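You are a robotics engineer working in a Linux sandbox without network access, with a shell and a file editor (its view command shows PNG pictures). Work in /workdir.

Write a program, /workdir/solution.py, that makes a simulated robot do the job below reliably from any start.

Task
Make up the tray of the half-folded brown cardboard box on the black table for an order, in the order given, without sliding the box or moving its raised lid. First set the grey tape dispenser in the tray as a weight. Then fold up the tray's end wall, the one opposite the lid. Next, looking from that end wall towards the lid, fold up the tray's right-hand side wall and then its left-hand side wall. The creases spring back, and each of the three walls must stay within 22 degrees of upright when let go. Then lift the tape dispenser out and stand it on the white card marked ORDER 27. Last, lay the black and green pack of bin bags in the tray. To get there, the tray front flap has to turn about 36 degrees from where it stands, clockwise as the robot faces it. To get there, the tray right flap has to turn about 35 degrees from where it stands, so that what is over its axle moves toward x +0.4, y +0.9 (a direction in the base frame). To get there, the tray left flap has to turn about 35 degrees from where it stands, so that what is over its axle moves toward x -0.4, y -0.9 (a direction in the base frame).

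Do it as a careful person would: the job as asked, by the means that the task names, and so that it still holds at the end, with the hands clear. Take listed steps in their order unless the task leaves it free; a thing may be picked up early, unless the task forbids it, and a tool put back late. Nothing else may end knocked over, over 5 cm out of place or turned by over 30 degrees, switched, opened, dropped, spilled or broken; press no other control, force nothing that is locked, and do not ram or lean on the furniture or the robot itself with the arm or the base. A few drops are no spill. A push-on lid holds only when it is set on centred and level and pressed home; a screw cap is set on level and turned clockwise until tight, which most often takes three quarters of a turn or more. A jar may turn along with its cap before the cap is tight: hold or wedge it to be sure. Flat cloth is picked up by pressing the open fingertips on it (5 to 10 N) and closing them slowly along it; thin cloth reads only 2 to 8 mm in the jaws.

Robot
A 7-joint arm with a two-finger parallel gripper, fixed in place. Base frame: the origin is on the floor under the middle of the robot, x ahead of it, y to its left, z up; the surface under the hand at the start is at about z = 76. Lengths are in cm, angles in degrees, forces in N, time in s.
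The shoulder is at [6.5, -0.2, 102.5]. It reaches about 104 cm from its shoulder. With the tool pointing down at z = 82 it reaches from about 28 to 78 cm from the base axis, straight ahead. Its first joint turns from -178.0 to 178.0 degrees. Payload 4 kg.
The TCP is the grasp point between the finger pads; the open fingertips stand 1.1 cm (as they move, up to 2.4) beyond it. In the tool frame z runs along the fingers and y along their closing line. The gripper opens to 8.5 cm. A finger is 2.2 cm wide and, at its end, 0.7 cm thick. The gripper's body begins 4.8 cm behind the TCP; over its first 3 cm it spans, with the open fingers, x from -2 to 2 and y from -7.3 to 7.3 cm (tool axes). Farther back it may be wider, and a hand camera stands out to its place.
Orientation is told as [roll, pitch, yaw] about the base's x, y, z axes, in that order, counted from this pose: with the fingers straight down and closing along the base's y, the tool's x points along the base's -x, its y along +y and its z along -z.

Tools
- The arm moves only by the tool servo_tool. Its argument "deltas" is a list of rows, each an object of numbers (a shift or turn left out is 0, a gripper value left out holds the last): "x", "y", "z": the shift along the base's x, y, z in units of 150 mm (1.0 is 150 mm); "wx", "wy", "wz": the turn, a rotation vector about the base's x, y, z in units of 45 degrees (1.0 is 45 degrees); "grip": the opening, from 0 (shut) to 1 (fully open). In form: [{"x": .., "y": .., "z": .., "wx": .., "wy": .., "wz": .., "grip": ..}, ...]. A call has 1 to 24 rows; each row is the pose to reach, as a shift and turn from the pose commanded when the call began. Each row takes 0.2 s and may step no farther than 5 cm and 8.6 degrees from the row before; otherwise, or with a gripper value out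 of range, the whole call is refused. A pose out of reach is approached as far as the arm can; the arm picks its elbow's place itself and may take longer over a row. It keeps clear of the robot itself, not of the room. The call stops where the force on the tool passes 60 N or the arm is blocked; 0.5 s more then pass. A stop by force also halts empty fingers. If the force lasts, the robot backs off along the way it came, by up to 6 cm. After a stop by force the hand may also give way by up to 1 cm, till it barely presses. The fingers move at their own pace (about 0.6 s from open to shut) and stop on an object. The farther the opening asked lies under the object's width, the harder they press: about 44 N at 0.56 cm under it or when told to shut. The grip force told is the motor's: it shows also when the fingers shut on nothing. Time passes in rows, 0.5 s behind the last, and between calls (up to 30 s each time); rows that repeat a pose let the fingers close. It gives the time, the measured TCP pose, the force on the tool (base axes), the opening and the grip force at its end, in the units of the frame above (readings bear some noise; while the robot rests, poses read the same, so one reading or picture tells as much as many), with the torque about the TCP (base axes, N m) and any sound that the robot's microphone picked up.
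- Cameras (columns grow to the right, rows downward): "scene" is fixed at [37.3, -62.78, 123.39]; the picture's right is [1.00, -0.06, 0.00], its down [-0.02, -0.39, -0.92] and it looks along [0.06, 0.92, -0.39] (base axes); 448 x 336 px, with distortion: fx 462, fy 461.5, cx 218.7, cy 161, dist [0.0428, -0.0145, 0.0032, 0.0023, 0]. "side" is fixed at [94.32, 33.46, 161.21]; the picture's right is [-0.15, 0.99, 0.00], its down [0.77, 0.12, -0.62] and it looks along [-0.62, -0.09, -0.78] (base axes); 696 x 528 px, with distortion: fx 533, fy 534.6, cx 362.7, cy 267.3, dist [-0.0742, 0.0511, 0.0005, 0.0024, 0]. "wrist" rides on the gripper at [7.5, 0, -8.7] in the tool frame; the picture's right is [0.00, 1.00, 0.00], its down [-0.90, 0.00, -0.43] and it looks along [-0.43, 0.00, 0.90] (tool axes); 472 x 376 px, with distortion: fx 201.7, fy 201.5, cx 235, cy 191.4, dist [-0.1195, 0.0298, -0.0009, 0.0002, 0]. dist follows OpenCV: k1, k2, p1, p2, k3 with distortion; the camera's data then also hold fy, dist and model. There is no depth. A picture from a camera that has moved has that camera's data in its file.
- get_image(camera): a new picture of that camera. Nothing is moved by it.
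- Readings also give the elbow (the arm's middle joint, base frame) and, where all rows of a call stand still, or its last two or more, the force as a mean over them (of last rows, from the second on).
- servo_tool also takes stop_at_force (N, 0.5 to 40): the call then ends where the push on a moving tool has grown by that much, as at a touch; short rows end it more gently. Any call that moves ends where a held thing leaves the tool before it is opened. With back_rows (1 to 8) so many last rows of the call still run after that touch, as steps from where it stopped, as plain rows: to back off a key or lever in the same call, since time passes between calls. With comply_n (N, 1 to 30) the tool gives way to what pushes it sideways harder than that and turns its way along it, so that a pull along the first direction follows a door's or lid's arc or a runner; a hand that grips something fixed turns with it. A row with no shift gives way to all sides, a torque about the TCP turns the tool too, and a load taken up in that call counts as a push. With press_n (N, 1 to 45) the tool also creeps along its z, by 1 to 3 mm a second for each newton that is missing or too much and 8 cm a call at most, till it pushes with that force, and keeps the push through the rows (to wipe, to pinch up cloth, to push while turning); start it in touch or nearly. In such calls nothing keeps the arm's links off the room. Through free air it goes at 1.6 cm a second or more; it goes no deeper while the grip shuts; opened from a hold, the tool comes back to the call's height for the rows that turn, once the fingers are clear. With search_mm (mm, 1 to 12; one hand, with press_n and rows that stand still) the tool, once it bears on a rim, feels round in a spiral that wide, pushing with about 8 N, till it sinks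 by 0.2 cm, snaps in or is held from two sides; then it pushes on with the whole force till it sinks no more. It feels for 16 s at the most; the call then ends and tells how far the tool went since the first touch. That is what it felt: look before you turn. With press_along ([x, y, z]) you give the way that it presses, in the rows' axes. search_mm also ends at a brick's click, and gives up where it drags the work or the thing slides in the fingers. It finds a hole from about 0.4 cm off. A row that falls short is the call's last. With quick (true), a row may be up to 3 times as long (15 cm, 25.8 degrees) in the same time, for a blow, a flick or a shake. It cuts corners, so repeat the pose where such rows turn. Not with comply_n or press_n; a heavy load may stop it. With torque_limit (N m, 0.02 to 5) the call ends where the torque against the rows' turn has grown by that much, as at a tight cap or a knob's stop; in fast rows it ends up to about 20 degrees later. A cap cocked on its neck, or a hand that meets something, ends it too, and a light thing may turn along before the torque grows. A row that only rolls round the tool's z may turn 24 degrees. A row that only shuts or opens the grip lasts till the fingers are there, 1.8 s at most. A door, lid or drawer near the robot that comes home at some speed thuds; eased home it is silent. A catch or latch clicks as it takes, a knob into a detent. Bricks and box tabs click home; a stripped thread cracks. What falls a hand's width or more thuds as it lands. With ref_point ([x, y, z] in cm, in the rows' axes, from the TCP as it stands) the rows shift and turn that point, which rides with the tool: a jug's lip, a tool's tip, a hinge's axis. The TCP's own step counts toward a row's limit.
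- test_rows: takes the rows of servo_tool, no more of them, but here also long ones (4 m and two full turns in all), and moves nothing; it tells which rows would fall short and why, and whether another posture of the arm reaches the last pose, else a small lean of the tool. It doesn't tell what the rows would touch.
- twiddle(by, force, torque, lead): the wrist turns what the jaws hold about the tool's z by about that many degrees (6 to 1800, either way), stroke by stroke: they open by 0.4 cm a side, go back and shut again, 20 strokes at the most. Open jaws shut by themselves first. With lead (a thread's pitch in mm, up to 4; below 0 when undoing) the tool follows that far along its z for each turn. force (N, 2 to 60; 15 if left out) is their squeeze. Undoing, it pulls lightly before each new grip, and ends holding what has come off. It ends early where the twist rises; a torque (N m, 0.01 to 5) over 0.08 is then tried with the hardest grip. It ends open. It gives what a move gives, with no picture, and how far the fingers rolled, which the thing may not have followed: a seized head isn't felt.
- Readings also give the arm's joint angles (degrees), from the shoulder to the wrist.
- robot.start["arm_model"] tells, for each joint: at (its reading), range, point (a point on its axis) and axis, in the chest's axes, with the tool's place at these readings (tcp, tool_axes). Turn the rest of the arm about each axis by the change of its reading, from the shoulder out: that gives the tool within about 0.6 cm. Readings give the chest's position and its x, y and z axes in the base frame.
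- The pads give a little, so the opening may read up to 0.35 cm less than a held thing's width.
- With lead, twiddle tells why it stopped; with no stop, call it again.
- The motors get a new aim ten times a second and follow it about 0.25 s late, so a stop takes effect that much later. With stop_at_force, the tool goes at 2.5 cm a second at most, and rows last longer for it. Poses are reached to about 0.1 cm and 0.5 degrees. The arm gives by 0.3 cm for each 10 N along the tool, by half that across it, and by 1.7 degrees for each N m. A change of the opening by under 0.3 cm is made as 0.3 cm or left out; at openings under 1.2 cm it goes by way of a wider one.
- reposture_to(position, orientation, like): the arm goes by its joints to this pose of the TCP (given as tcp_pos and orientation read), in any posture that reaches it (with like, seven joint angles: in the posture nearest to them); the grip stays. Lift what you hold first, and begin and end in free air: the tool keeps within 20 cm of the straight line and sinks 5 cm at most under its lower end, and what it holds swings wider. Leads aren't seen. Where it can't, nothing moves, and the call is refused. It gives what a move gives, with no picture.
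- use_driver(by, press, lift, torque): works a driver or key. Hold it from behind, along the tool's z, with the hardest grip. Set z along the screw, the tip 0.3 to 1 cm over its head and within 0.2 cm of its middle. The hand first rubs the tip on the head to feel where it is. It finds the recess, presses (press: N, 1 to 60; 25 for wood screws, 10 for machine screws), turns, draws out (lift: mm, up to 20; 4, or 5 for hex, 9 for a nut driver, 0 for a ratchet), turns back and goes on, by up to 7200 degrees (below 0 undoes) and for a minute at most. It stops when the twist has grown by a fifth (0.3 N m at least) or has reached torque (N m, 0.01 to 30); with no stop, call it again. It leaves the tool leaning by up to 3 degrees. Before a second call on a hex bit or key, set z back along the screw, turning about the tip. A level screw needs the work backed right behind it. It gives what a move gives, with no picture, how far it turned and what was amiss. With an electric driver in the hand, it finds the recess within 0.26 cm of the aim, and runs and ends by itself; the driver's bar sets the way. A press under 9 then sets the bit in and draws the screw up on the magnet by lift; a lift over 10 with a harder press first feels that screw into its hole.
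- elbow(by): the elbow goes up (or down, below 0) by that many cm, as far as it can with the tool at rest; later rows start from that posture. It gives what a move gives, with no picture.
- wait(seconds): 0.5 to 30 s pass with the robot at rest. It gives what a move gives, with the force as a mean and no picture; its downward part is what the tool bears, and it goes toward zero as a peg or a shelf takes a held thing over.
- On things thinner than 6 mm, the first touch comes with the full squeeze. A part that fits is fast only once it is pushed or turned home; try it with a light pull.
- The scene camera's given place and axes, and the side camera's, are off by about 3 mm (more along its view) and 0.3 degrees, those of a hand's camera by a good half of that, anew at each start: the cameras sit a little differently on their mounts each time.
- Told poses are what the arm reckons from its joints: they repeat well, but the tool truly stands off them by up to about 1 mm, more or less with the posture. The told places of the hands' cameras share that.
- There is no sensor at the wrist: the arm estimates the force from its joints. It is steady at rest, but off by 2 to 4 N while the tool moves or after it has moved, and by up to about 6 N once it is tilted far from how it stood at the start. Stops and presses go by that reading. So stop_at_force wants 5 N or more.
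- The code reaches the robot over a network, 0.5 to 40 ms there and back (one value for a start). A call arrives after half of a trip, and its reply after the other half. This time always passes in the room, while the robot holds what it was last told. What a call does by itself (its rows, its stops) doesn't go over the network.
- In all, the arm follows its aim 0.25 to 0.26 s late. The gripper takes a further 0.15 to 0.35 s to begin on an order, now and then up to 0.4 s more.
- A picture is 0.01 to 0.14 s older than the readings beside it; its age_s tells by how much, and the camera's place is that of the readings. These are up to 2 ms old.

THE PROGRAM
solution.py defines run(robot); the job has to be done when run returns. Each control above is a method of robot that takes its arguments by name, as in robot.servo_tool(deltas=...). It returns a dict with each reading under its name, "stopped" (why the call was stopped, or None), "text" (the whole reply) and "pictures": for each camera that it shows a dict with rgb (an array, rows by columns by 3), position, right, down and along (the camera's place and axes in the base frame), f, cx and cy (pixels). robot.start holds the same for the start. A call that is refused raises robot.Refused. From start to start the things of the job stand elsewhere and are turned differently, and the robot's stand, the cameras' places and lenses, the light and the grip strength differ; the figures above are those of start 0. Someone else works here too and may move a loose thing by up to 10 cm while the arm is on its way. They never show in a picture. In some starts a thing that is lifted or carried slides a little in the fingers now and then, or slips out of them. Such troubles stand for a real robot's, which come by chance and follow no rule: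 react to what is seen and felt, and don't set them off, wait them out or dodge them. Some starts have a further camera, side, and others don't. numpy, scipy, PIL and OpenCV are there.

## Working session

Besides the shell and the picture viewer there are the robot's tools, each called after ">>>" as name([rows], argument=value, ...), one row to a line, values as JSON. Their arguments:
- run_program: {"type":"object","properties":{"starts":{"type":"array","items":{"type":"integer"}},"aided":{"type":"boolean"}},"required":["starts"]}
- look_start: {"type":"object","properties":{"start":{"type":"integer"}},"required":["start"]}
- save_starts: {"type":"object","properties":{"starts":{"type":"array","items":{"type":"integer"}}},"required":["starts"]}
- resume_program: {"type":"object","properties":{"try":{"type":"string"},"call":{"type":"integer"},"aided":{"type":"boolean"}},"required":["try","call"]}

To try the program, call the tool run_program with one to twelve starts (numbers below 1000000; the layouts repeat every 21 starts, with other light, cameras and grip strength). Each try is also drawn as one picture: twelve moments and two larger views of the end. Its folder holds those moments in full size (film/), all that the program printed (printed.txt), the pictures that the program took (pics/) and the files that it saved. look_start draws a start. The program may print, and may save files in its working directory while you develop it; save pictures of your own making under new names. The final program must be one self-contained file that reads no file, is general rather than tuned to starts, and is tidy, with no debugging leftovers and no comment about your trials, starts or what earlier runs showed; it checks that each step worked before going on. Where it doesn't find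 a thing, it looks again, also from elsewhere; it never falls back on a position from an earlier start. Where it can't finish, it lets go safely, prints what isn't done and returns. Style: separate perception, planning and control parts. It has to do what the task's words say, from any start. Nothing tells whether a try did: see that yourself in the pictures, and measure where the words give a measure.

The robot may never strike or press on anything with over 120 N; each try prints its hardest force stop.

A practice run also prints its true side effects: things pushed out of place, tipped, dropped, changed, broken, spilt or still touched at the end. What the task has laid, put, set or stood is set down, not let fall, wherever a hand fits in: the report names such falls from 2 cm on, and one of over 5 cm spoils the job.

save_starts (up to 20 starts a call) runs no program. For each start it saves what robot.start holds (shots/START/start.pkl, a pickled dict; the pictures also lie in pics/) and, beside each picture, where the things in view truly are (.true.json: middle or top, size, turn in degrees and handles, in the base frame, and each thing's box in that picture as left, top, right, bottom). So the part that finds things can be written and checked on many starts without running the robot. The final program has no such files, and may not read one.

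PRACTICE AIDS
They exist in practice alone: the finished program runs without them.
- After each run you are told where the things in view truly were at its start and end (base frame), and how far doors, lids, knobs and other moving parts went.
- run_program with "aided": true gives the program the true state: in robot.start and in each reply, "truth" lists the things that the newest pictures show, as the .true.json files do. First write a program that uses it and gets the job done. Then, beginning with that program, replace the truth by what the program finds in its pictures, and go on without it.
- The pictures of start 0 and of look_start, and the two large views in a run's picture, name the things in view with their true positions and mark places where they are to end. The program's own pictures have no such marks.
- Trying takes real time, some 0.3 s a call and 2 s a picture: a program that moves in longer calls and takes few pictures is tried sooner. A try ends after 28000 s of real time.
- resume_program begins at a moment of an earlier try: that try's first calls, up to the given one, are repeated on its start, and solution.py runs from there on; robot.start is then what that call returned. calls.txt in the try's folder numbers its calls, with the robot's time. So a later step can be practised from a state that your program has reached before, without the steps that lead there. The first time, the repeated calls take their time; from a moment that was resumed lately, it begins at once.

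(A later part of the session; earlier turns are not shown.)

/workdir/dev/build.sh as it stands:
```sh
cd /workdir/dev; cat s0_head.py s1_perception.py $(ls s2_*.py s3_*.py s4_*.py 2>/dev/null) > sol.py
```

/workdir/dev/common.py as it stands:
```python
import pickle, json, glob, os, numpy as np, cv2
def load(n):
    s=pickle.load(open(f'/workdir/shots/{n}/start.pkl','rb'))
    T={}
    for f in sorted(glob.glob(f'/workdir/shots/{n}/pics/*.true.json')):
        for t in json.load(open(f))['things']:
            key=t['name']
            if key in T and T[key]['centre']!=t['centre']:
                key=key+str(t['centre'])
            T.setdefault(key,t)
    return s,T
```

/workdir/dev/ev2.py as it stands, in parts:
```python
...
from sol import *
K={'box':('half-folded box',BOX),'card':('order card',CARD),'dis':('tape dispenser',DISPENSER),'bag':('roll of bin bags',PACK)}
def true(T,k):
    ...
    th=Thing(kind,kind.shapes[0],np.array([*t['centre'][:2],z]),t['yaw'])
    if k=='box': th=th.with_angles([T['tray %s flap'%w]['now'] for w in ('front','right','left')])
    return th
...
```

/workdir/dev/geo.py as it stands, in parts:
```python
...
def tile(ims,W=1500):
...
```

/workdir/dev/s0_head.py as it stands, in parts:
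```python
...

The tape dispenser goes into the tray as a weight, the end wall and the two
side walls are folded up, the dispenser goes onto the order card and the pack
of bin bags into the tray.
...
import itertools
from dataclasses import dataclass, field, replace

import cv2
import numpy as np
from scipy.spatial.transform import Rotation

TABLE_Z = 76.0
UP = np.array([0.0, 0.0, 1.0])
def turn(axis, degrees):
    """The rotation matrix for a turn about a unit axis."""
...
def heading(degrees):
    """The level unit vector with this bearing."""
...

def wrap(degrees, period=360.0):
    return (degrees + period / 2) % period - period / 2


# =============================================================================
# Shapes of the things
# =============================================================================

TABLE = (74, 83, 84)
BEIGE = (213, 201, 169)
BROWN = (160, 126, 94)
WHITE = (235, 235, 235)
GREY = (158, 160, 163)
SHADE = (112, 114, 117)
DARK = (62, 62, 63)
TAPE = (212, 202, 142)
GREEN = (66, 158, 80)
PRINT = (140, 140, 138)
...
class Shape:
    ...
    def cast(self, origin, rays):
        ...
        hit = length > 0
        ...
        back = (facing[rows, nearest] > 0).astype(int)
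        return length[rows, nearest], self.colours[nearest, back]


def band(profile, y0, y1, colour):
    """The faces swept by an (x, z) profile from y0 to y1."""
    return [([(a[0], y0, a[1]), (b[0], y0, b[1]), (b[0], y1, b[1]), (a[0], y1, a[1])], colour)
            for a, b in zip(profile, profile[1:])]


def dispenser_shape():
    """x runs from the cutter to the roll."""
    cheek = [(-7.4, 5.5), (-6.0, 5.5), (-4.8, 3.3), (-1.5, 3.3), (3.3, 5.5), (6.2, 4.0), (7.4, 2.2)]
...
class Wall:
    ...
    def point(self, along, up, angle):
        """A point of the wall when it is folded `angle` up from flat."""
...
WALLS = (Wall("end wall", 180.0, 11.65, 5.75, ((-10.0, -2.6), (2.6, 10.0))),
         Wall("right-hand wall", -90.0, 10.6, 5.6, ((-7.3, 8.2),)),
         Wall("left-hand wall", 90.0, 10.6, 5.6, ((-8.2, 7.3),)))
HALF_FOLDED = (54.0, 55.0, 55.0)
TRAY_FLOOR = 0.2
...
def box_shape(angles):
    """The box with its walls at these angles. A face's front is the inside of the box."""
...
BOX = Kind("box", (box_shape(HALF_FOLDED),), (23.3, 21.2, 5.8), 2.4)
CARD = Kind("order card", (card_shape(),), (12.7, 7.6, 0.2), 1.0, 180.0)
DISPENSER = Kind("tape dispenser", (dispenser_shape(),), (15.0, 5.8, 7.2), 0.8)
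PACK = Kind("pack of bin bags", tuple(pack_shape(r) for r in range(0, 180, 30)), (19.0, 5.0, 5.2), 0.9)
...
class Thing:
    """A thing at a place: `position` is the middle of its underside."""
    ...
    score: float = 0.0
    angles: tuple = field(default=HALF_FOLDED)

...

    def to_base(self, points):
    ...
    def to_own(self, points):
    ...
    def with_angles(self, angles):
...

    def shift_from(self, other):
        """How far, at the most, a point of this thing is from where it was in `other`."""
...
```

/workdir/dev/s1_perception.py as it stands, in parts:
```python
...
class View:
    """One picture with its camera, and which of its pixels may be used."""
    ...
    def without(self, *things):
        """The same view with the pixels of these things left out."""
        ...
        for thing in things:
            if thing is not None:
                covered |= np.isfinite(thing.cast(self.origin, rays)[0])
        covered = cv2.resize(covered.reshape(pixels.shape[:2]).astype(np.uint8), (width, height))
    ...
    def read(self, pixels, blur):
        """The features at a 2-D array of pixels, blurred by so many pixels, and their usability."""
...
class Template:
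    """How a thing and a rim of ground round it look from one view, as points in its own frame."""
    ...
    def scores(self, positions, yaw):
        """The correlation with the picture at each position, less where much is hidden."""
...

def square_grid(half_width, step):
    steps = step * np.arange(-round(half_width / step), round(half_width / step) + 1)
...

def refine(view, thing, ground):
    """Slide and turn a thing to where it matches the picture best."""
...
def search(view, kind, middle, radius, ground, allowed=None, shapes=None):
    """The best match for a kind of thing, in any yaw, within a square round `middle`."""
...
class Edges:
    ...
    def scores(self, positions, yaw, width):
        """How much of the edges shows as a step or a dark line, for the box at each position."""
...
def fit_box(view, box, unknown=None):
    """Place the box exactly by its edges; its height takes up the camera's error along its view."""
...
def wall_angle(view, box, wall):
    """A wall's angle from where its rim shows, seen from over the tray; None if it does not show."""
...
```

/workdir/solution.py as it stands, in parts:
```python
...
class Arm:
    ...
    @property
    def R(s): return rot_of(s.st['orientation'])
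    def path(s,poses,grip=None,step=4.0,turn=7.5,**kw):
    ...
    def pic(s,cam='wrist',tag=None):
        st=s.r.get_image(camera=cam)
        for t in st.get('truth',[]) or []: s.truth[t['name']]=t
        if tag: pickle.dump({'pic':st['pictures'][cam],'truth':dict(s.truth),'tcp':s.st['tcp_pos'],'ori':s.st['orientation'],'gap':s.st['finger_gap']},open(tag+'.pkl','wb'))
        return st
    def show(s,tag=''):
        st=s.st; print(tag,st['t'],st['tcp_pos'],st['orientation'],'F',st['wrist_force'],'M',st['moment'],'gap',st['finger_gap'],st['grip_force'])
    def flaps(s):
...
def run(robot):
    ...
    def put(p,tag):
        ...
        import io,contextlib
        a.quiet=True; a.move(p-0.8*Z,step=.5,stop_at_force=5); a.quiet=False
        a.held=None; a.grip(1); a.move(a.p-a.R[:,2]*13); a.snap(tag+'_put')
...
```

View /workdir/view/a.png

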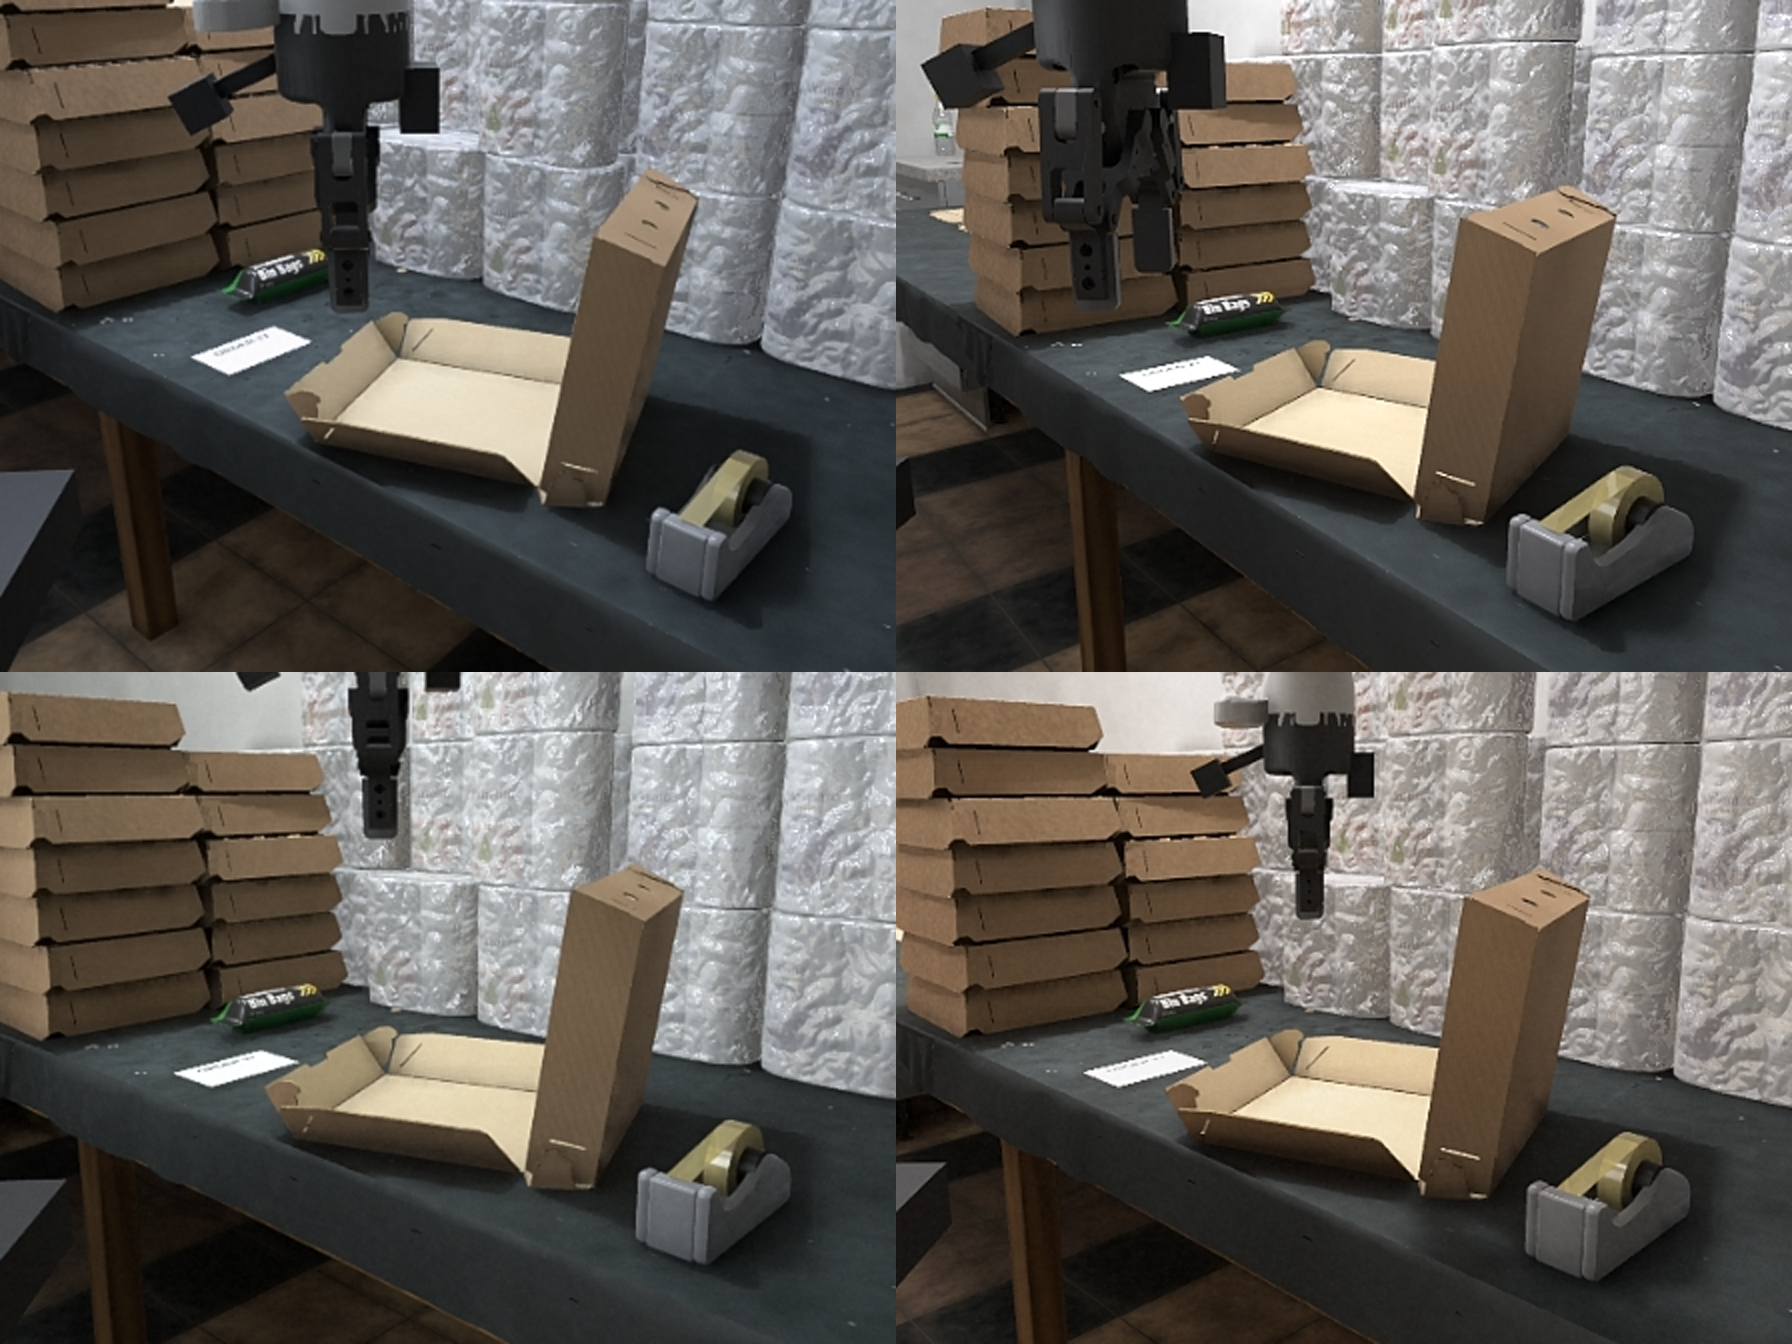

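```bash
cd /workdir/dev && python - <<'E'
s=open('s0_head.py').read()
s=s.replace("""from dataclasses import dataclass, field, replace

import cv2
import numpy as np
from scipy.spatial.transform import Rotation
""","""from dataclasses import dataclass, replace
from functools import cached_property

import cv2
import numpy as np
from scipy.spatial import cKDTree
from scipy.spatial.transform import Rotation
""")
s=s.replace("angles: tuple = field(default=HALF_FOLDED)","angles: tuple = HALF_FOLDED")
s=s.replace('''        return length[rows, nearest], self.colours[nearest, back]
''','''        return length[rows, nearest], self.colours[nearest, back]

    @cached_property
    def cloud(self):
        """Points spread closely over the faces."""
        points = []
        for a, b, c, d in self.corners:
            across, along = (int(np.linalg.norm(side) / 0.7) + 2 for side in (b - a, d - a))
            points.append(np.linspace(np.linspace(a, b, across), np.linspace(d, c, across), along).reshape(-1, 3))
        return np.vstack(points)
''')
s=s.replace('''def wrap(degrees, period=360.0):
    return (degrees + period / 2) % period - period / 2
''','''def wrap(degrees, period=360.0):
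    return (degrees + period / 2) % period - period / 2


def square_grid(half_width, step):
    """Level offsets that fill a square."""
    steps = step * np.arange(-round(half_width / step), round(half_width / step) + 1)
    return np.array([(x, y, 0.0) for x in steps for y in steps])


class Mishap(Exception):
    """Something went wrong that another try may put right."""


class Failure(Exception):
    """The job cannot go on."""
''')
s=s.replace('''    def shift_from(self, other):''','''    def footprint(self):
        half = np.array(self.kind.size) / 2
        return self.to_base([half * (x, y, 0) for x in (-1, 1) for y in (-1, 1)])

    def shift_from(self, other):''')
open('s0_head.py','w').write(s)
s=open('s1_perception.py').read()
i=s.index("def square_grid"); j=s.index("def refine")
s=s[:i]+s[j:]
s+='''

def on_table(point):
    return np.array([point[0], point[1], TABLE_Z])


def within_reach(positions):
    distance = np.hypot(positions[:, 0], positions[:, 1])
    return (distance > 25) & (distance < 100) & (positions[:, 0] > 0)


def in_tray(box, positions):
    x, y, _ = box.to_own(positions).T
    return (x > -11) & (x < 16) & (np.abs(y) < 10)


def shows_plainly(view, thing):
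    template = Template(view, thing, TABLE, thing.kind.grain)
    return template.scores(thing.position + square_grid(1.0, 0.5), thing.yaw).max() > 0.6


def find_box(view, known, middle, radius, unknown=None):
    """The box near `middle`, placed by its edges and scored by them; None if it is not there."""
    view = view.without(known.get(DISPENSER), known.get(PACK))
    last = known.get(BOX)
    angles = last.angles if last else HALF_FOLDED
    rough = search(view, BOX, on_table(middle), radius, TABLE, within_reach, (box_shape(angles),))
    guesses = [rough.with_angles(angles)] if rough and rough.score > 0.4 else []
    fits = [fit_box(view, guess, unknown) for guess in guesses + ([last] if last else [])]
    return max(fits, key=lambda box: box.score, default=None)


def find(view, kind, known, middle, radius):
    """The best match for a thing near `middle`, on the table or in the tray, or None.

    `known` holds the things as they were last seen, by kind.
    """
    if kind is BOX:
        return find_box(view, known, middle, radius)
    box, last = known.get(BOX), known.get(kind)
    others = [thing for other, thing in known.items() if other not in (kind, BOX)
              and (other is not CARD or shows_plainly(view, thing))]
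    view = view.without(*others)

    def outside(positions):
        return within_reach(positions) & ~(in_tray(box, positions) if box else np.False_)

    places = [(view.without(box), TABLE, on_table(middle), radius, outside)]
    if box and kind is not CARD and np.linalg.norm((box.position - middle)[:2]) < radius + 12:
        places.append((view, BEIGE, on_table(box.position) + TRAY_FLOOR * UP, 13.0, partial(in_tray, box)))
    found = []
    for part, ground, centre, reach, allowed in places:
        found.append(search(part, kind, centre, reach, ground, allowed))
        if last and allowed(last.position[None])[0]:
            found.append(refine(part, last, ground))
    return max(filter(None, found), key=lambda thing: thing.score, default=None)

'''
s=s.replace('''            if thing is not None:
                covered |=''','''            if thing:
                covered |=''')
open('s1_perception.py','w').write(s)
s=open('s0_head.py').read().replace("import cached_property","import cached_property, partial")
open('s0_head.py','w').write(s)
E
cat > s2_planning.py <<'E'

# =============================================================================
# Planning
# =============================================================================
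# A pose of the tool is an array [x, y, z, yaw, lean]. At no yaw and lean the
# fingers point straight down and close along the base's y. Lean tips the hand
# about its closing line, so a held thing stays level while only the yaw changes.

FINGERS_DOWN = np.diag([-1.0, 1.0, -1.0])
SHOULDER = np.array([6.0, 0.0, 102.5])
HAND_LENGTH = 30.9          # from the wrist's centre to the TCP
ARM_LENGTH = 73.3           # from the shoulder to the wrist's centre, stretched
TWIST_LIMIT = 170.0         # of the last joint, either way
FULL_GAP = 8.5
SHUT_TIP = 2.4              # how far the shut fingertips stand beyond the TCP
WRIST_CAMERA = np.array([7.5, 0.0, -8.7])
SIGHT_LINE = np.array([-0.28, 0.0, 0.96])   # in which the wrist camera sees most, in tool axes

SURVEY_Z = 114.0
GRASP_HEIGHT = 3.0
CARRY_HEIGHT = 9.0          # of a carried thing's underside
PUSH_HEIGHT = 3.6           # of the fingertips on a wall
CLEAR = 2.0                 # the room to keep round the hand where there is a choice
LEANS = (0, 8, -8, 15, -15, 22, -22, 30, -30)


def tool_axes(poses):
    return Rotation.from_euler("ZY", poses[..., 3:], degrees=True).as_matrix() @ FINGERS_DOWN


def wrist_from_shoulder(poses):
    return poses[..., :3] - HAND_LENGTH * tool_axes(poses)[..., 2] - SHOULDER


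def arm_bearing(poses):
    wrist = wrist_from_shoulder(poses)
    return np.degrees(np.arctan2(wrist[..., 1], wrist[..., 0]))


def twist(poses):
    """About where the last joint stands with the elbow up."""
    return poses[..., 3] - arm_bearing(poses) + 180.0


def make_pose(position, yaw, lean=0.0):
    """A pose whose yaw is so counted that no way to it leads over the last joint's end stop."""
    pose = np.array([*position, yaw, lean], float)
    pose[3] += wrap(twist(pose)) - twist(pose)
    return pose


def pose_with(tool_point, point, yaw, lean):
    """The pose that brings a point of the tool to a point in the room."""
    return make_pose(point - tool_axes(np.array([0, 0, 0, yaw, lean], float)) @ tool_point, yaw, lean)


def shifted(pose, offsets):
    """The pose moved by one offset, or by each of several."""
    offsets = np.asarray(offsets, float)
    return pose + np.concatenate([offsets, np.zeros_like(offsets[..., :2])], axis=-1)


def reachable(poses, reserve=1.0):
    wrist = wrist_from_shoulder(poses)
    return ((np.linalg.norm(wrist, axis=-1) < ARM_LENGTH - reserve)
            & (np.linalg.norm(wrist[..., :2], axis=-1) > 20 + reserve)
            & (np.abs(twist(poses)) < TWIST_LIMIT - 12 * reserve))


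def outreach(poses):
    return np.linalg.norm(poses[..., :2] - SHOULDER[:2], axis=-1)


def span(steps):
    """About how far the hand's outer parts move in steps from pose to pose."""
    return np.linalg.norm(steps * (1, 1, 1, 0.15, 0.4), axis=-1)


def hand_spheres(gap):
    """Rows [x, y, z, radius], in tool axes, that cover the hand at this opening."""
    opened = gap / FULL_GAP
    tip = SHUT_TIP - 1.3 * opened ** 2
    spheres = [(8.3, 0, -9.8, 2.6), (5, 0, -12, 2.2), (-5, 0, -9.3, 2.3), (0, 0, -12, 4.3), (0, 0, -15, 4.3)]
    spheres += [(0, 0, z, 4.8) for z in (-19, -23, -27, -31)]
    for side in (-1, 1):
        spheres += [(0, side * (gap / 2 + 0.3), tip - 1.0, 1.0), (0, side * (gap / 2 + 0.7), tip - 3.0, 1.3),
                    (0, side * (3.0 + 2.4 * opened), -4.0, 1.7), (0, side * (4.3 + 0.9 * opened), -6.3, 2.1),
                    (0, side * 2.5, -8, 2.7), (5.6, side * 2.8, -16.5, 2.2)]
    return np.array(spheres, float)


def loaded_spheres(thing, hold):
    """The spheres of the hand, and of a thing that it grips in the pose `hold`."""
    length, width, height = thing.kind.size
    points = [(x, y, z) for x in np.linspace(-length / 2, length / 2, 9)
              for y in (-width / 2, 0, width / 2) for z in (0, height / 2)]
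    points = (thing.to_base(points) - hold[:3]) @ tool_axes(hold)
    return np.vstack([hand_spheres(width), np.c_[points, np.full(len(points), 0.3)]])


class Room:
    """The things that the hand has to keep clear of, but for what lies flat on the table."""

    def __init__(self, things):
        clouds = [thing.to_base(thing.shape.cloud[thing.shape.cloud[:, 2] > 1.0]) for thing in things]
        self.tree = cKDTree(np.vstack([SHOULDER] + clouds))

    def clearance(self, poses, spheres):
        """The least room round the spheres in each pose, counted up to a little over CLEAR."""
        flat = poses.reshape(-1, 5)
        centres = flat[:, None, :3] + spheres[:, :3] @ tool_axes(flat).transpose(0, 2, 1)
        distances = self.tree.query(centres, distance_upper_bound=8.0)[0] - spheres[:, 3]
        return np.minimum(distances.min(axis=1), CLEAR + 1.0).reshape(poses.shape[:-1])

    def best_leg(self, start, ends, spheres):
        """Of straight legs from a pose, the roomiest short one: its end and its least room."""
        room = self.clearance(np.linspace(start, ends, 7), spheres)
        merit = room.mean(axis=0) - 0.08 * span(ends - ends.mean(axis=0)) - 100 * ~reachable(ends)
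        best = merit.argmax()
        return ends[best], room[:, best].min() if reachable(ends[best]) else -np.inf


def plan_path(room, start, goal, spheres, rise_cost):
    """The corners of a clear way to a pose: straight if that will do, else with the least detour.

    Detours away from the robot count as long, for little is known of what stands there.
    """
    first, last = room.clearance(np.array([start, goal]), spheres)
    offsets = np.vstack([square_grid(24, 4) + rise * UP for rise in (0, 4, 10, 18, 26)])
    paths = np.vstack([np.stack(np.broadcast_arrays(start, shifted(start + a * (goal - start), offsets),
                                                    shifted(start + b * (goal - start), offsets), goal), axis=1)
                       for a, b in ((0.5, 0.5), (0.25, 0.75), (0, 0.5), (0.5, 1), (0, 1))])
    costs = (span(np.diff(paths, axis=1)).sum(axis=1) + rise_cost * np.tile(offsets[:, 2], 5)
             + 3 * outreach(paths).max(axis=1))
    for path in itertools.chain([np.array([start, goal])], paths[costs.argsort()]):
        poses = np.vstack([np.linspace(a, b, int(span(b - a) / 1.2) + 2) for a, b in zip(path, path[1:])])
        needed = np.minimum(np.minimum(first + 0.2 * span(poses - start), last + 0.2 * span(poses - goal)), CLEAR)
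        if reachable(poses, 0.0).all() and (room.clearance(poses, spheres) > needed - 0.3).all():
            return [b for a, b in zip(path, path[1:]) if span(b - a) > 0.01]
    raise Mishap("there is no clear way for the hand")


def survey_pose(bearing):
    """High over the lid and near the robot, with the camera looking down and outwards."""
    return make_pose((*(SHOULDER + 42 * heading(bearing))[:2], SURVEY_Z), bearing + 180, 20)


def plan_view(room, now, thing):
    """A pose from which the wrist camera sees a thing well; the box, from over its tray."""
    yaws = thing.yaw + np.arange(0, 360, 180 if thing.kind is BOX else 20)
    poses = np.array([pose_with(WRIST_CAMERA + (31 if thing.kind is BOX else 36) * SIGHT_LINE, thing.position, yaw, lean)
                      for yaw in yaws for lean in LEANS])
    costs = 0.5 * np.abs(poses[:, 4]) - 10 * room.clearance(poses, hand_spheres(FULL_GAP))
    if thing.kind is BOX:
        costs += 0.2 * np.abs(wrap(poses[:, 3] - thing.yaw))
    else:
        costs += 0.03 * np.abs(poses[:, 3] - now[3]) + 2 * np.maximum(outreach(poses) - 50, 0)
    costs[~reachable(poses)] = np.inf
    if np.isinf(costs.min()):
        raise Mishap(f"the {thing.kind.name} is out of reach")
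    return poses[costs.argmin()]


@dataclass(frozen=True, eq=False)
class Access:
    """The way to a thing where it stands: open by `hover` and `near` to `hold`, loaded from there to `lifted`."""
    hover: np.ndarray
    near: np.ndarray
    hold: np.ndarray
    lifted: np.ndarray
    room: float


def plan_access(room, thing, hold):
    if not reachable(hold):
        return Access(hold, hold, hold, hold, -np.inf)
    back, hand = -tool_axes(hold)[:, 2], hand_spheres(FULL_GAP)
    over_top = back / back[2] * (thing.kind.size[2] + 2.0 - GRASP_HEIGHT)
    near, low = room.best_leg(hold, shifted(hold, over_top + np.arange(-4, 5, 2)[:, None] * heading(hold[3])), hand)
    hover, high = room.best_leg(near, shifted(near, 8 * back + square_grid(4, 2)), hand)
    lifted, loaded = room.best_leg(hold, shifted(hold, CARRY_HEIGHT * UP + square_grid(3, 1.5)),
                                   loaded_spheres(thing, hold))
    return Access(hover, near, hold, lifted, min(low, high, loaded + 1.0))


def access_cost(access, now):
    return 0.01 * abs(access.hold[3] - now[3]) - 3 * min(access.room, CLEAR)


def destination(thing, onto):
    """The thing as it is to stand: in the middle of the tray or of the card, and in line with it."""
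    middle = onto.to_base((-0.5, 0, 0)) if onto.kind is BOX else onto.position
    return replace(thing, position=on_table(middle) + TRAY_FLOOR * UP, yaw=onto.yaw)


def plan_placing(room, thing, hold, onto):
    """The access to a thing's destination for a hand that grips it in the pose `hold`."""
    accesses = []
    for half_turn in (0, 180):
        placed = replace(destination(thing, onto), yaw=onto.yaw + half_turn)
        pose = make_pose(placed.to_base(thing.to_own(hold[:3])), hold[3] + placed.yaw - thing.yaw, hold[4])
        accesses.append(plan_access(room, placed, pose))
    return min(accesses, key=lambda access: access_cost(access, hold))


def plan_picking(room, now, thing, onto):
    """The access to a thing, in a grasp in which it can also be set down on `onto`."""
    options = []
    for half_turn, lean in itertools.product((0, 180), LEANS):
        pick = plan_access(room, thing, make_pose(thing.position + GRASP_HEIGHT * UP, thing.yaw + half_turn, lean))
        if pick.room > -0.5:
            place = plan_placing(room, thing, pick.hold, onto)
            if place.room > -0.5:
                options.append((0.1 * abs(lean) + access_cost(pick, now) + access_cost(place, pick.hold), pick))
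    if not options:
        raise Mishap(f"there is no room or reach to move the {thing.kind.name}")
    return min(options, key=lambda option: option[0])[1]


def plan_fold(room, now, box, wall, angle):
    """Poses for the shut fingers: over and behind a wall, pushing it to `angle`, and back."""
    behind = wall.crease + 5.9
    pushed = wall.crease + PUSH_HEIGHT / np.tan(np.radians(angle)) + 0.55
    stations = ((behind, PUSH_HEIGHT + 8), (behind, PUSH_HEIGHT), (pushed, PUSH_HEIGHT))
    options = []
    for side, lean, along in itertools.product((-90, 90), LEANS, (0, -2.5, 2.5)):
        bearing = box.yaw + wall.bearing
        middle = on_table(box.position) + along * heading(bearing + 90)
        poses = np.array([pose_with(SHUT_TIP * UP, middle + out * heading(bearing) + up * UP, bearing + side, lean)
                          for out, up in stations])
        if reachable(poses).all():
            above_wall = hand_spheres(0.0)[hand_spheres(0.0)[:, 2] < -3]
            least = min(room.clearance(poses, above_wall).min(), CLEAR)
            options.append((0.1 * abs(lean) + 0.2 * abs(along) + 0.01 * abs(poses[0, 3] - now[3]) - 3 * least, poses))
    if not options:
        raise Mishap(f"the {wall.name} is out of reach")
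    return min(options, key=lambda option: option[0])[1]


def lies_well(thing, onto):
    """Whether a thing is on the middle of the card, or wholly on the tray's floor."""
    if onto.kind is CARD:
        return bool(np.all(np.abs(onto.to_own(thing.position)[:2]) < (2.5, 1.5)))
    spare = 2.0 if thing.kind is DISPENSER else 0.0
    return bool(np.all(np.abs(onto.to_own(thing.footprint())[:, :2]) < np.array(BOX.size[:2]) / 2 - spare))

E
cat > s3_control.py <<'E'

# =============================================================================
# Control
# =============================================================================

class Arm:
    """The robot's calls, in terms of poses."""

    def __init__(self, robot):
        self.robot, self.state = robot, robot.start
        self.held_width = None

    @property
    def pose(self):
        _, lean, yaw = self.state["orientation"]
        return make_pose(self.state["tcp_pos"], yaw, lean)

    @property
    def gap(self):
        return self.state["finger_gap"]

    def picture(self, camera):
        return self.robot.get_image(camera=camera)["pictures"][camera]

    def move(self, goal, step=4.0, force=None):
        """Go straight to a pose by `step` a row. With `force`, end at such a push and return True."""
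        start = self.pose
        count = int(max(np.linalg.norm((goal - start)[:3]) / step, np.linalg.norm((goal - start)[3:]) / 7.5)) + 1
        position = start[:3]
        axes = Rotation.from_euler("xyz", self.state["orientation"], degrees=True).as_matrix() @ FINGERS_DOWN
        for poses in np.array_split(np.linspace(start, goal, count + 1)[1:], (count + 22) // 23):
            turns = Rotation.from_matrix(tool_axes(poses) @ axes.T).as_rotvec(degrees=True)
            rows = [dict(zip(("x", "y", "z", "wx", "wy", "wz"), row))
                    for row in np.c_[(poses[:, :3] - position) / 15, turns / 45].tolist()]
            self.state = self.robot.servo_tool(deltas=rows, **({"stop_at_force": force} if force else {}))
            self._check_hold()
            if self.state["stopped"]:
                if force:
                    return True
                raise Mishap(f"the arm was stopped: {self.state['stopped']}")
            position, axes = poses[-1, :3], tool_axes(poses[-1])
        if span(goal - self.pose) > 1.5:
            raise Mishap("the arm fell short of its aim")
        return False

    def feel(self, goal, force):
        """Go slowly towards a pose; True if something is in the way.

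        The force reading wanders, so a touch only counts when it comes twice at one place.
        """
        touched = None
        while self.move(goal, 0.5, force):
            if touched is not None and span(self.pose - touched) < 0.6:
                return True
            touched = self.pose
        return False

    def unwind(self, goal):
        """Go by the joints to a pose in free air, into the posture with the elbow up."""
        like = [float(angle) for angle in (arm_bearing(goal), 10, 0, 80, 0, 70, twist(goal))]
        self.state = self.robot.reposture_to(position=goal[:3].tolist(), like=like,
                                             orientation=[0.0, float(goal[4]), float(wrap(goal[3]))])

    def shut(self):
        self.state = self.robot.servo_tool(deltas=[{"grip": 0.0}])

    def open(self):
        self.held_width = None
        if self.gap < FULL_GAP - 0.3:
            self.state = self.robot.servo_tool(deltas=[{"grip": 1.0}])

    def grasp(self, width):
        self.shut()
        if abs(self.gap - width) > 0.8:
            raise Mishap("the fingers did not close on the thing")
        self.held_width = self.gap

    def pause(self):
        self.state = self.robot.wait(seconds=0.5)
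        self._check_hold()

    def _check_hold(self):
        if self.held_width and (self.gap < self.held_width - 1.0 or "left the tool" in (self.state["stopped"] or "")):
            self.held_width = None
            raise Mishap("the thing slipped out of the fingers")

E
cat > s4_job.py <<'E'

# =============================================================================
# The job
# =============================================================================

SWEEPS = ((60, 25, -10), (70, 40, 5, -35))     # bearings from which to look over the table
SURE = {BOX: 0.40, CARD: 0.55, DISPENSER: 0.50, PACK: 0.50}     # least scores of a true match
SPRING_BACK = 17.5
# The end wall stays a little open, so that the side walls pass its corner tabs.
WALL_AIMS = (85.0, 90.0, 90.0)
WALL_SLACK = 16.0
TRIES = 8


class Job:
    def __init__(self, robot):
        self.arm = Arm(robot)
        self.things = {}
        self.load = None    # while a thing is held: that thing as it stood, and the access to it

    # ---- Moving ----

    def room(self, but=None):
        return Room([thing for kind, thing in self.things.items() if kind is not but])

    def travel(self, goal):
        if self.load:
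            thing, access = self.load
            path = plan_path(self.room(thing.kind), self.arm.pose, goal, loaded_spheres(thing, access.hold), 3.0)
        else:
            path = plan_path(self.room(), self.arm.pose, goal, hand_spheres(self.arm.gap), 0.0)
        for pose in path:
            self.arm.move(pose)

    def advance(self, goal):
        if self.arm.feel(goal, 8.0):
            raise Mishap("the hand met something")

    def set_down(self, access):
        """Lower the load till it stands, let it go and draw back."""
        self.arm.feel(shifted(access.hold, -1.0 * UP), 6.0)
        if self.arm.pose[2] > access.hold[2] + 2.5:
            raise Mishap("something is under the load")
        self.things[self.load[0].kind] = self.carried()
        self.load = None
        self.arm.open()
        self.arm.move(access.near, 1.5)
        self.arm.move(access.hover, 2.5)

    def let_go(self):
        """Put back whatever is held, open the hand and lift it clear."""
        if self.arm.held_width:
            access = self.load[1]
            self.arm.move(shifted(self.arm.pose, max(access.lifted[2] - self.arm.pose[2], 0) * UP), 1.5)
            self.travel(access.lifted)
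            self.set_down(access)
            return
        if self.load:
            self.things[self.load[0].kind] = self.carried()
            self.load = None
        self.arm.open()
        rise = max(TABLE_Z + 13 - self.arm.pose[2], 2.0)
        ends = shifted(self.arm.pose, rise * UP + np.arange(-4, 5, 2)[:, None] * heading(self.arm.pose[3]))
        self.arm.feel(Room(filter(None, [self.things.get(BOX)])).best_leg(self.arm.pose, ends, hand_spheres(FULL_GAP))[0], 15.0)

    # ---- Looking ----

    def carried(self):
        """Where the load is now, or where it would stand under the hand."""
        thing, access = self.load
        pose = self.arm.pose
        turned = pose[3] - access.hold[3]
        position = pose[:3] + turn(UP, turned) @ (thing.position - access.hold[:3])
        return replace(thing, position=position, yaw=thing.yaw + turned)

    def view(self):
        return View(self.arm.picture("wrist"), self.arm.gap)

    def known(self):
        return {**self.things, self.load[0].kind: self.carried()} if self.load else self.things

    def look(self, kind, view=None, radius=14.0):
        """Look for a thing round its last place; how far it has shifted, or None if it is not seen."""
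        last = self.things[kind]
        thing = find(view or self.view(), kind, self.known(), last.position, radius)
        if not thing or thing.score < SURE[kind]:
            return None
        self.things[kind] = thing
        return thing.shift_from(last)

    def sweep(self, kinds, bearings):
        """Look over the whole table from high up, and note the things of these kinds."""
        views = []
        for bearing in sorted(bearings, reverse=bool(arm_bearing(self.arm.pose) > np.mean(bearings))):
            self.travel(survey_pose(bearing))
            views.append((self.view(), SHOULDER + 60 * heading(bearing)))
        for kind in kinds:
            found = [find(view, kind, self.things, middle, 42.0) for view, middle in views]
            best = max(filter(None, found), key=lambda thing: thing.score, default=None)
            if best and best.score > SURE[kind]:
                self.things[kind] = best

    def locate(self, kind):
        """Place a thing exactly from close by, after looking all over for it if need be."""
        for bearings in (None, *SWEEPS):
            if bearings:
                self.sweep([kind], bearings)
            for _ in range(3 if kind in self.things else 0):
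                self.travel(plan_view(self.room(), self.arm.pose, self.things[kind]))
                shift = self.look(kind)
                if shift is None:
                    break
                if shift < 3.0:
                    return
        raise Failure(f"the {kind.name} was not found")

    def measure_wall(self, index):
        """Look at the box with a wall's angle taken as unknown, and return that angle or None."""
        self.travel(plan_view(self.room(), self.arm.pose, self.things[BOX]))
        view = self.view().without(self.things[DISPENSER])
        box = find_box(view, self.things, self.things[BOX].position, 14.0, WALLS[index])
        if box.score < SURE[BOX]:
            return None
        angles = [wall_angle(view, box, wall) for wall in WALLS]
        self.things[BOX] = box.with_angles([new if new and old > HALF_FOLDED[0] + 1 else old
                                            for new, old in zip(angles, box.angles)])
        return angles[index]

    # ---- Steps ----

    def survey(self):
        pose = self.arm.pose
        self.arm.open()
        self.arm.move(shifted(pose, max(SURVEY_Z - pose[2], 0) * UP))
        self.arm.unwind(survey_pose(min(SWEEPS[0], key=lambda bearing: abs(bearing - arm_bearing(pose)))))
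        self.sweep((BOX, CARD, DISPENSER, PACK), SWEEPS[0])

    def pick(self, kind, onto):
        """Go down to a thing, looking at each stage whether it is still there, and lift it."""
        def plan():
            return plan_picking(self.room(kind), self.arm.pose, self.things[kind], self.things[onto])

        def confirm(tolerance):
            shift = self.look(kind)
            if shift is None or shift > tolerance:
                raise Mishap(f"the {kind.name} is not where it was")

        self.travel(plan().hover)
        confirm(3.0)
        self.advance(plan().near)
        confirm(1.5)
        access = plan()
        self.advance(access.near)
        self.advance(access.hold)
        confirm(1.5)
        self.arm.grasp(kind.size[1])
        self.load = (self.things[kind], access)
        self.arm.move(access.lifted, 1.5)
        self.arm.pause()

    def place(self, kind, onto):
        """Carry the load over its destination, see that this is still there, and set the load down."""
        thing, pick = self.load
        for _ in range(3):
            access = plan_placing(self.room(kind), thing, pick.hold, self.things[onto])
            if access.room < -0.5:
                break
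            self.travel(access.lifted)
            shift = self.look(onto)
            if shift is None and onto is BOX:
                break
            if shift is None or shift < 1.0:
                self.set_down(access)
                return
        raise Mishap(f"the {kind.name} cannot be set down on the {onto.name}")

    def transfer(self, kind, onto):
        lost = kind not in self.things
        for _ in range(TRIES):
            try:
                self.locate(onto)
                if lost:
                    self.locate(kind)
                lost = True
                self.pick(kind, onto)
                self.place(kind, onto)
                self.travel(plan_view(self.room(), self.arm.pose, self.things[onto]))
                view = self.view()
                seen = self.look(kind, view) is not None
                self.look(onto, view)
                if seen and lies_well(self.things[kind], self.things[onto]):
                    return
            except Mishap as mishap:
                print(f"Trying again: {mishap}.")
                self.let_go()
        raise Failure(f"the {kind.name} could not be put in its place")

    def push_wall(self, index, angle):
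        over, behind, pushed = plan_fold(self.room(), self.arm.pose, self.things[BOX], WALLS[index], angle)
        self.travel(over)
        self.arm.shut()
        self.advance(behind)
        self.arm.move(pushed, 1.0)
        angles = list(self.things[BOX].angles)
        angles[index] = max(angles[index], angle - SPRING_BACK)
        self.things[BOX] = self.things[BOX].with_angles(angles)
        self.arm.move(behind, 2.0)
        self.arm.move(over)
        self.arm.open()

    def fold(self, index):
        """Push a wall past upright by as much as it springs back, and farther if it then falls short."""
        extra = 0.0
        for _ in range(4):
            try:
                self.push_wall(index, WALL_AIMS[index] + SPRING_BACK + extra)
            except Mishap as mishap:
                print(f"Trying again: {mishap}.")
                self.let_go()
            angle = self.measure_wall(index)
            if angle is None:
                self.locate(BOX)
            elif abs(angle - 90) < WALL_SLACK:
                return
            else:
                extra = float(np.clip(extra + WALL_AIMS[index] - angle, 0, 12))
        raise Failure(f"the {WALLS[index].name} does not stay upright")

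    def check_walls(self):
        """Fold again any wall that a later one has pushed back."""
        for index, angle in enumerate(self.things[BOX].angles):
            if abs(angle - 90) > WALL_SLACK:
                self.fold(index)

    def withdraw(self):
        self.let_go()
        self.travel(survey_pose(np.clip(arm_bearing(self.arm.pose), min(SWEEPS[0]), max(SWEEPS[0]))))

    def steps(self):
        return [("find the things", self.survey),
                ("set the tape dispenser in the tray", partial(self.transfer, DISPENSER, BOX)),
                *[(f"fold up the {wall.name}", partial(self.fold, index)) for index, wall in enumerate(WALLS)],
                ("see that all three walls stay up", self.check_walls),
                ("stand the tape dispenser on the order card", partial(self.transfer, DISPENSER, CARD)),
                ("lay the pack of bin bags in the tray", partial(self.transfer, PACK, BOX))]


def run(robot):
    job = Job(robot)
    steps = job.steps()
    try:
        while steps:
            steps[0][1]()
            steps.pop(0)
    except (Failure, Mishap, robot.Refused) as trouble:
        print(f"Stopped, because {trouble}.")
    try:
        job.withdraw()
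    except (Mishap, robot.Refused) as trouble:
        print(f"The hand could not be taken clear, because {trouble}.")
    print("Not done: " + "; ".join(name for name, _ in steps) + "." if steps else "Done.")
E
cat > dbg.py <<'E'


# ---- development wrapper (never part of the final program) ----
import pickle as _pk, time as _tm
_NAMES={BOX:'half-folded box',CARD:'order card',DISPENSER:'tape dispenser',PACK:'roll of bin bags'}
class _Rob:
    def __init__(s,r):
        s.r=r; s.start=r.start; s.Refused=r.Refused; s.truth={}; s.st=r.start; s.n=0; s.log=open('log.txt','w'); s.pos={}; s.calls=0; s.take(r.start)
    def say(s,*a): print('[%5.1f #%d]'%(s.st.get('t',0),s.calls),*a,file=s.log,flush=True)
    def take(s,st):
        if 'tcp_pos' in st: s.st=st
        for t in st.get('truth') or []: s.truth[t['name']]=t
        job=_J[0] if _J else None
        for k,n in _NAMES.items():
            t=s.truth.get(n)
            if not t: continue
            c=np.array(t['centre']); o=s.pos.get(n); held=job and job.load and job.load[0].kind is k
            if held:
                p=job.arm.pose.copy(); p[:3]=s.st['tcp_pos']; rel=(c-p[:3])@turn(UP,s.st['orientation'][2]); o=s.pos.get('rel')
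                if o is None or np.linalg.norm(rel-o[0])>0.3 or abs(t['tilt']-o[1])>2: s.say('INHAND',n[:6],rel.round(1),'tilt',t['tilt'],'gap',s.st['finger_gap'],'at',c); s.pos['rel']=(rel,t['tilt'])
            elif o is not None and np.linalg.norm(c-o)>(0.15 if k is BOX else 0.5): s.say('MOVED',n[:6],o,'->',c,t['yaw'],t['tilt'],'tcp',s.st['tcp_pos'])
            if held or n not in s.pos or np.linalg.norm(c-s.pos[n])>(0.15 if k is BOX else 0.5): s.pos[n]=c
        if not(job and job.load): s.pos.pop('rel',None)
        return st
    def __getattr__(s,name):
        def f(**kw):
            st=getattr(s.r,name)(**kw); s.calls+=1; s.take(st)
            if name=='get_image':
                s.n+=1; job=_J[0]
                _pk.dump({'pic':st['pictures'][kw['camera']],'truth':dict(s.truth),'tcp':s.st['tcp_pos'],'ori':s.st['orientation'],'gap':s.st['finger_gap'],'t':s.st['t'],
                          'known':{k.name:(t.position,t.yaw,t.angles,k.shapes.index(t.shape) if t.shape in k.shapes else 0) for k,t in job.known().items()}},open('p%02d.pkl'%s.n,'wb'))
            elif st.get('stopped'): s.say('stop',st['stopped'][:70],st['tcp_pos'],'F',st['wrist_force'])
            return st
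        return f
_J=[]
_find,_find_box,_run,_move=find,find_box,run,Arm.move
def _report(kind,th,dt):
    r=_J[0].arm.robot; t=r.truth.get(_NAMES[kind]); e=''
    if th and t:
        d=(th.position-np.array(t['centre']))@turn(UP,t['yaw']); e='err %.1f %.1f %.0f'%(d[0],d[1],wrap(th.yaw-t['yaw'],kind.period))
    r.say('p%02d'%r.n,kind.name[:9],'%.2f'%th.score if th else None,e or (th and (th.position.round(1),round(th.yaw))),'h %.0f'%(r.st['tcp_pos'][2]-76),'%.1fs'%dt)
def find(view,kind,*a):
    t=_tm.process_time(); th=_find(view,kind,*a)
    if kind is not BOX: _report(kind,th,_tm.process_time()-t)
    return th
def find_box(*a):
    t=_tm.process_time(); th=_find_box(*a); _report(BOX,th,_tm.process_time()-t); return th
def _mv(s,goal,step=4.0,force=None):
    try: return _move(s,goal,step,force)
    finally: s.robot.say('  mv',np.round(goal,1).tolist(),step,force or '','j',np.round(s.state['joint angles']).astype(int).tolist())
Arm.move=_mv
_mw=Job.measure_wall
def _mw2(s,i):
    a=_mw(s,i); r=s.arm.robot; r.say('WALL',i,a,s.things[BOX].angles,[r.truth.get('tray %s flap'%w,{}).get('now') for w in ('front','right','left')]); return a
Job.measure_wall=_mw2
_init=Job.__init__
def _init2(s,robot): _init(s,robot); _J.append(s)
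Job.__init__=_init2
def run(robot):
    _run(_Rob(robot))
E
cat > mk.sh <<'E'
# mk.sh dbg|final
cd /workdir/dev; ./build.sh
if [ "$1" = dbg ]; then cat sol.py dbg.py > ../solution.py; else cp sol.py ../solution.py; fi
E
chmod +x mk.sh; ./mk.sh dbg
cat > evp.py <<'E'
from ev2 import *
from common import load
np.set_printoptions(precision=1,suppress=True,linewidth=200)
for n in map(int,sys.argv[1:]):
    s,T=load(n); W={k:Thing(k,k.shapes[0],np.array([*T[nm]['centre'][:2],76.]),T[nm]['yaw']) for nm,k in K.values()}
    room=lambda but=None:Room([t for k,t in W.items() if k is not but])
    now=survey_pose(-10); t0=time.time()
    def go(g,sp=hand_spheres(8.5),rc=0,but=None):
        global now
        t=time.time(); p=plan_path(room(but),now,g,sp,rc); now=g
        if len(p)>1: print('    via',[np.r_[W[BOX].to_own(x[:3]),x[3:]] for x in p[:-1]],'%.1fs'%(time.time()-t))
    def transfer(k,o):
        global now
        v=plan_view(room(),now,W[o]); go(v); t=time.time(); a=plan_picking(room(k),now,W[k],W[o]); b=plan_placing(room(k),W[k],a.hold,W[o])
        print(' ',k.name[:4],'view',v,'%.1fs'%(time.time()-t))
        for x in (a,b): print('     hold',x.hold,'room %.1f'%x.room,*[(y-x.hold)[:3] for y in (x.near,x.hover,x.lifted)])
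        go(a.hover); now=a.lifted; go(b.lifted,loaded_spheres(W[k],a.hold),3,k); W[k]=destination(W[k],W[o]); now=b.hover
    print(n); transfer(DISPENSER,BOX)
    for i,w in enumerate(WALLS):
        go(plan_view(room(),now,W[BOX])); p=plan_fold(room(),now,W[BOX],w,107); print('  fold',np.r_[W[BOX].to_own(p[2,:3]),p[2,3:]]); go(p[0]); A=list(W[BOX].angles); A[i]=88; W[BOX]=W[BOX].with_angles(A)
    transfer(DISPENSER,CARD); transfer(PACK,BOX)
E
OMP_NUM_THREADS=1 python evp.py 0 7 17
```

```text
0
  tape view [ 43.4  23.8  97.1 -25.    0. ] 1.7s
     hold [  64.3   -0.7   79.  -135.     0. ] room 1.9 [2.8 2.8 6.2] [ 4.8  0.8 14.2] [ 3.  -1.5  9. ]
     hold [  44.    23.5   79.2 -205.     0. ] room 3.0 [0.  0.  6.2] [ 0.   0.  14.2] [0. 0. 9.]
    via [array([ 10.8,  -1. ,  30.1, -52.5,   0. ]), array([  27.4,   -6.3,   28.2, -107.5,    0. ])] 0.3s
    via [array([  17.7,  -26.1,   12. , -152.5,    0. ]), array([   1.7,  -19.3,   12.2, -187.5,    0. ])] 2.2s
  fold [ -11.1    0.     6.  -115.     0. ]
  fold [  0. -10.   6. -25.   0.]
  fold [  0.  10.   6. -25.   0.]
  tape view [ 18.4  43.2 101.9 -35.    0. ] 1.1s
     hold [ 44.   23.5  79.2 -25.    0. ] room 3.0 [0.  0.  6.2] [ 0.   0.  14.2] [0. 0. 9.]
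     hold [20.5 41.7 79.2 45.   0. ] room 3.0 [0.  0.  6.2] [ 0.   0.  14.2] [0. 0. 9.]
  pack view [ 43.4  23.8  97.1 -25.    0. ] 1.3s
     hold [22.7 62.2 79.  45.   0. ] room 3.0 [0.  0.  4.2] [ 0.   0.  12.2] [0. 0. 9.]
     hold [ 44.   23.5  79.2 -25.    0. ] room 2.4 [0.  0.  4.2] [ 0.   0.  12.2] [ 3.  -1.5  9. ]
    via [array([-28.1,  23.1,  12. ,  27.5,   0. ]), array([-8.6, 10.1, 12.2, -7.5,  0. ])] 0.1s
7
  tape view [ 61.1  27.4  97.1 -25.    0. ] 0.5s
     hold [  82.     2.9   79.  -135.    15. ] room 1.8 [-4.  -4.   6.2] [-5.5 -5.5 13.9] [ 0. -3.  9.]
     hold [  61.7   27.1   79.2 -205.    15. ] room 3.0 [-1.5  0.7  6.2] [-3.4  1.6 13.9] [0. 0. 9.]
    via [array([  8.3, -21. ,  19. , -80. ,   7.5])] 0.1s
    via [array([  16.5,  -26.5,   12. , -135. ,   15. ]), array([   1.6,  -18.4,   12.1, -170. ,   15. ])] 2.0s
  fold [ -11.1    0.     6.  -115.     0. ]
  fold [  0. -10.   6. -25.   0.]
  fold [ -0.9  10.    5.8 -25.  -22. ]
  tape view [ 32.6  42.7 101.2  25.   -8. ] 0.7s
     hold [ 61.7  27.1  79.2 -25.    0. ] room 3.0 [0.  0.  6.2] [ 0.   0.  14.2] [0. 0. 9.]
     hold [  38.2   45.3   79.2 -135.     0. ] room 3.0 [0.  0.  6.2] [ 0.   0.  14.2] [0. 0. 9.]
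  pack view [ 61.1  27.4  97.1 -25.    0. ] 0.4s
     hold [  40.4   65.7   79.  -135.     8. ] room 3.0 [-0.4 -0.4  4.2] [-1.2 -1.2 12.1] [0. 0. 9.]
     hold [  61.7   27.1   79.2 -205.     8. ] room 2.4 [-0.5  0.2  4.2] [-1.5  0.7 12.1] [ 3.  -1.5  9. ]
    via [array([ -28.1,   23.1,   12. , -152.5,    8. ]), array([  -8.6,   10. ,   12.2, -187.5,    8. ])] 0.1s
17
  tape view [ 39.9  27.4  97.1 -25.    0. ] 1.7s
     hold [  60.8    2.9   79.  -135.     0. ] room 1.9 [2.8 2.8 6.2] [ 4.8  0.8 14.2] [ 3.  -1.5  9. ]
     hold [  40.5   27.1   79.2 -205.     0. ] room 3.0 [0.  0.  6.2] [ 0.   0.  14.2] [0. 0. 9.]
    via [array([ 10.8,  -1. ,  30.1, -52.5,   0. ]), array([  27.4,   -6.3,   28.2, -107.5,    0. ])] 0.3s
    via [array([  17.7,  -26.1,   12. , -152.5,    0. ]), array([   1.7,  -19.3,   12.2, -187.5,    0. ])] 2.6s
  fold [ -11.1    0.     6.  -115.     0. ]
  fold [  0. -10.   6. -25.   0.]
  fold [  0.  10.   6. -25.   0.]
  tape view [ 14.9  46.8 101.9 -35.    0. ] 1.1s
     hold [ 40.5  27.1  79.2 -25.    0. ] room 3.0 [0.  0.  6.2] [ 0.   0.  14.2] [0. 0. 9.]
     hold [17.  45.3 79.2 45.   0. ] room 3.0 [0.  0.  6.2] [ 0.   0.  14.2] [0. 0. 9.]
  pack view [ 39.9  27.4  97.1 -25.    0. ] 1.0s
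     hold [19.1 65.7 79.  45.   0. ] room 3.0 [0.  0.  4.2] [ 0.   0.  12.2] [0. 0. 9.]
     hold [ 40.5  27.1  79.2 -25.    0. ] room 2.4 [0.  0.  4.2] [ 0.   0.  12.2] [ 3.  -1.5  9. ]
    via [array([-28.2,  23. ,  12. ,  27.5,   0. ]), array([-8.6, 10. , 12.2, -7.5,  0. ])] 0.1s
```

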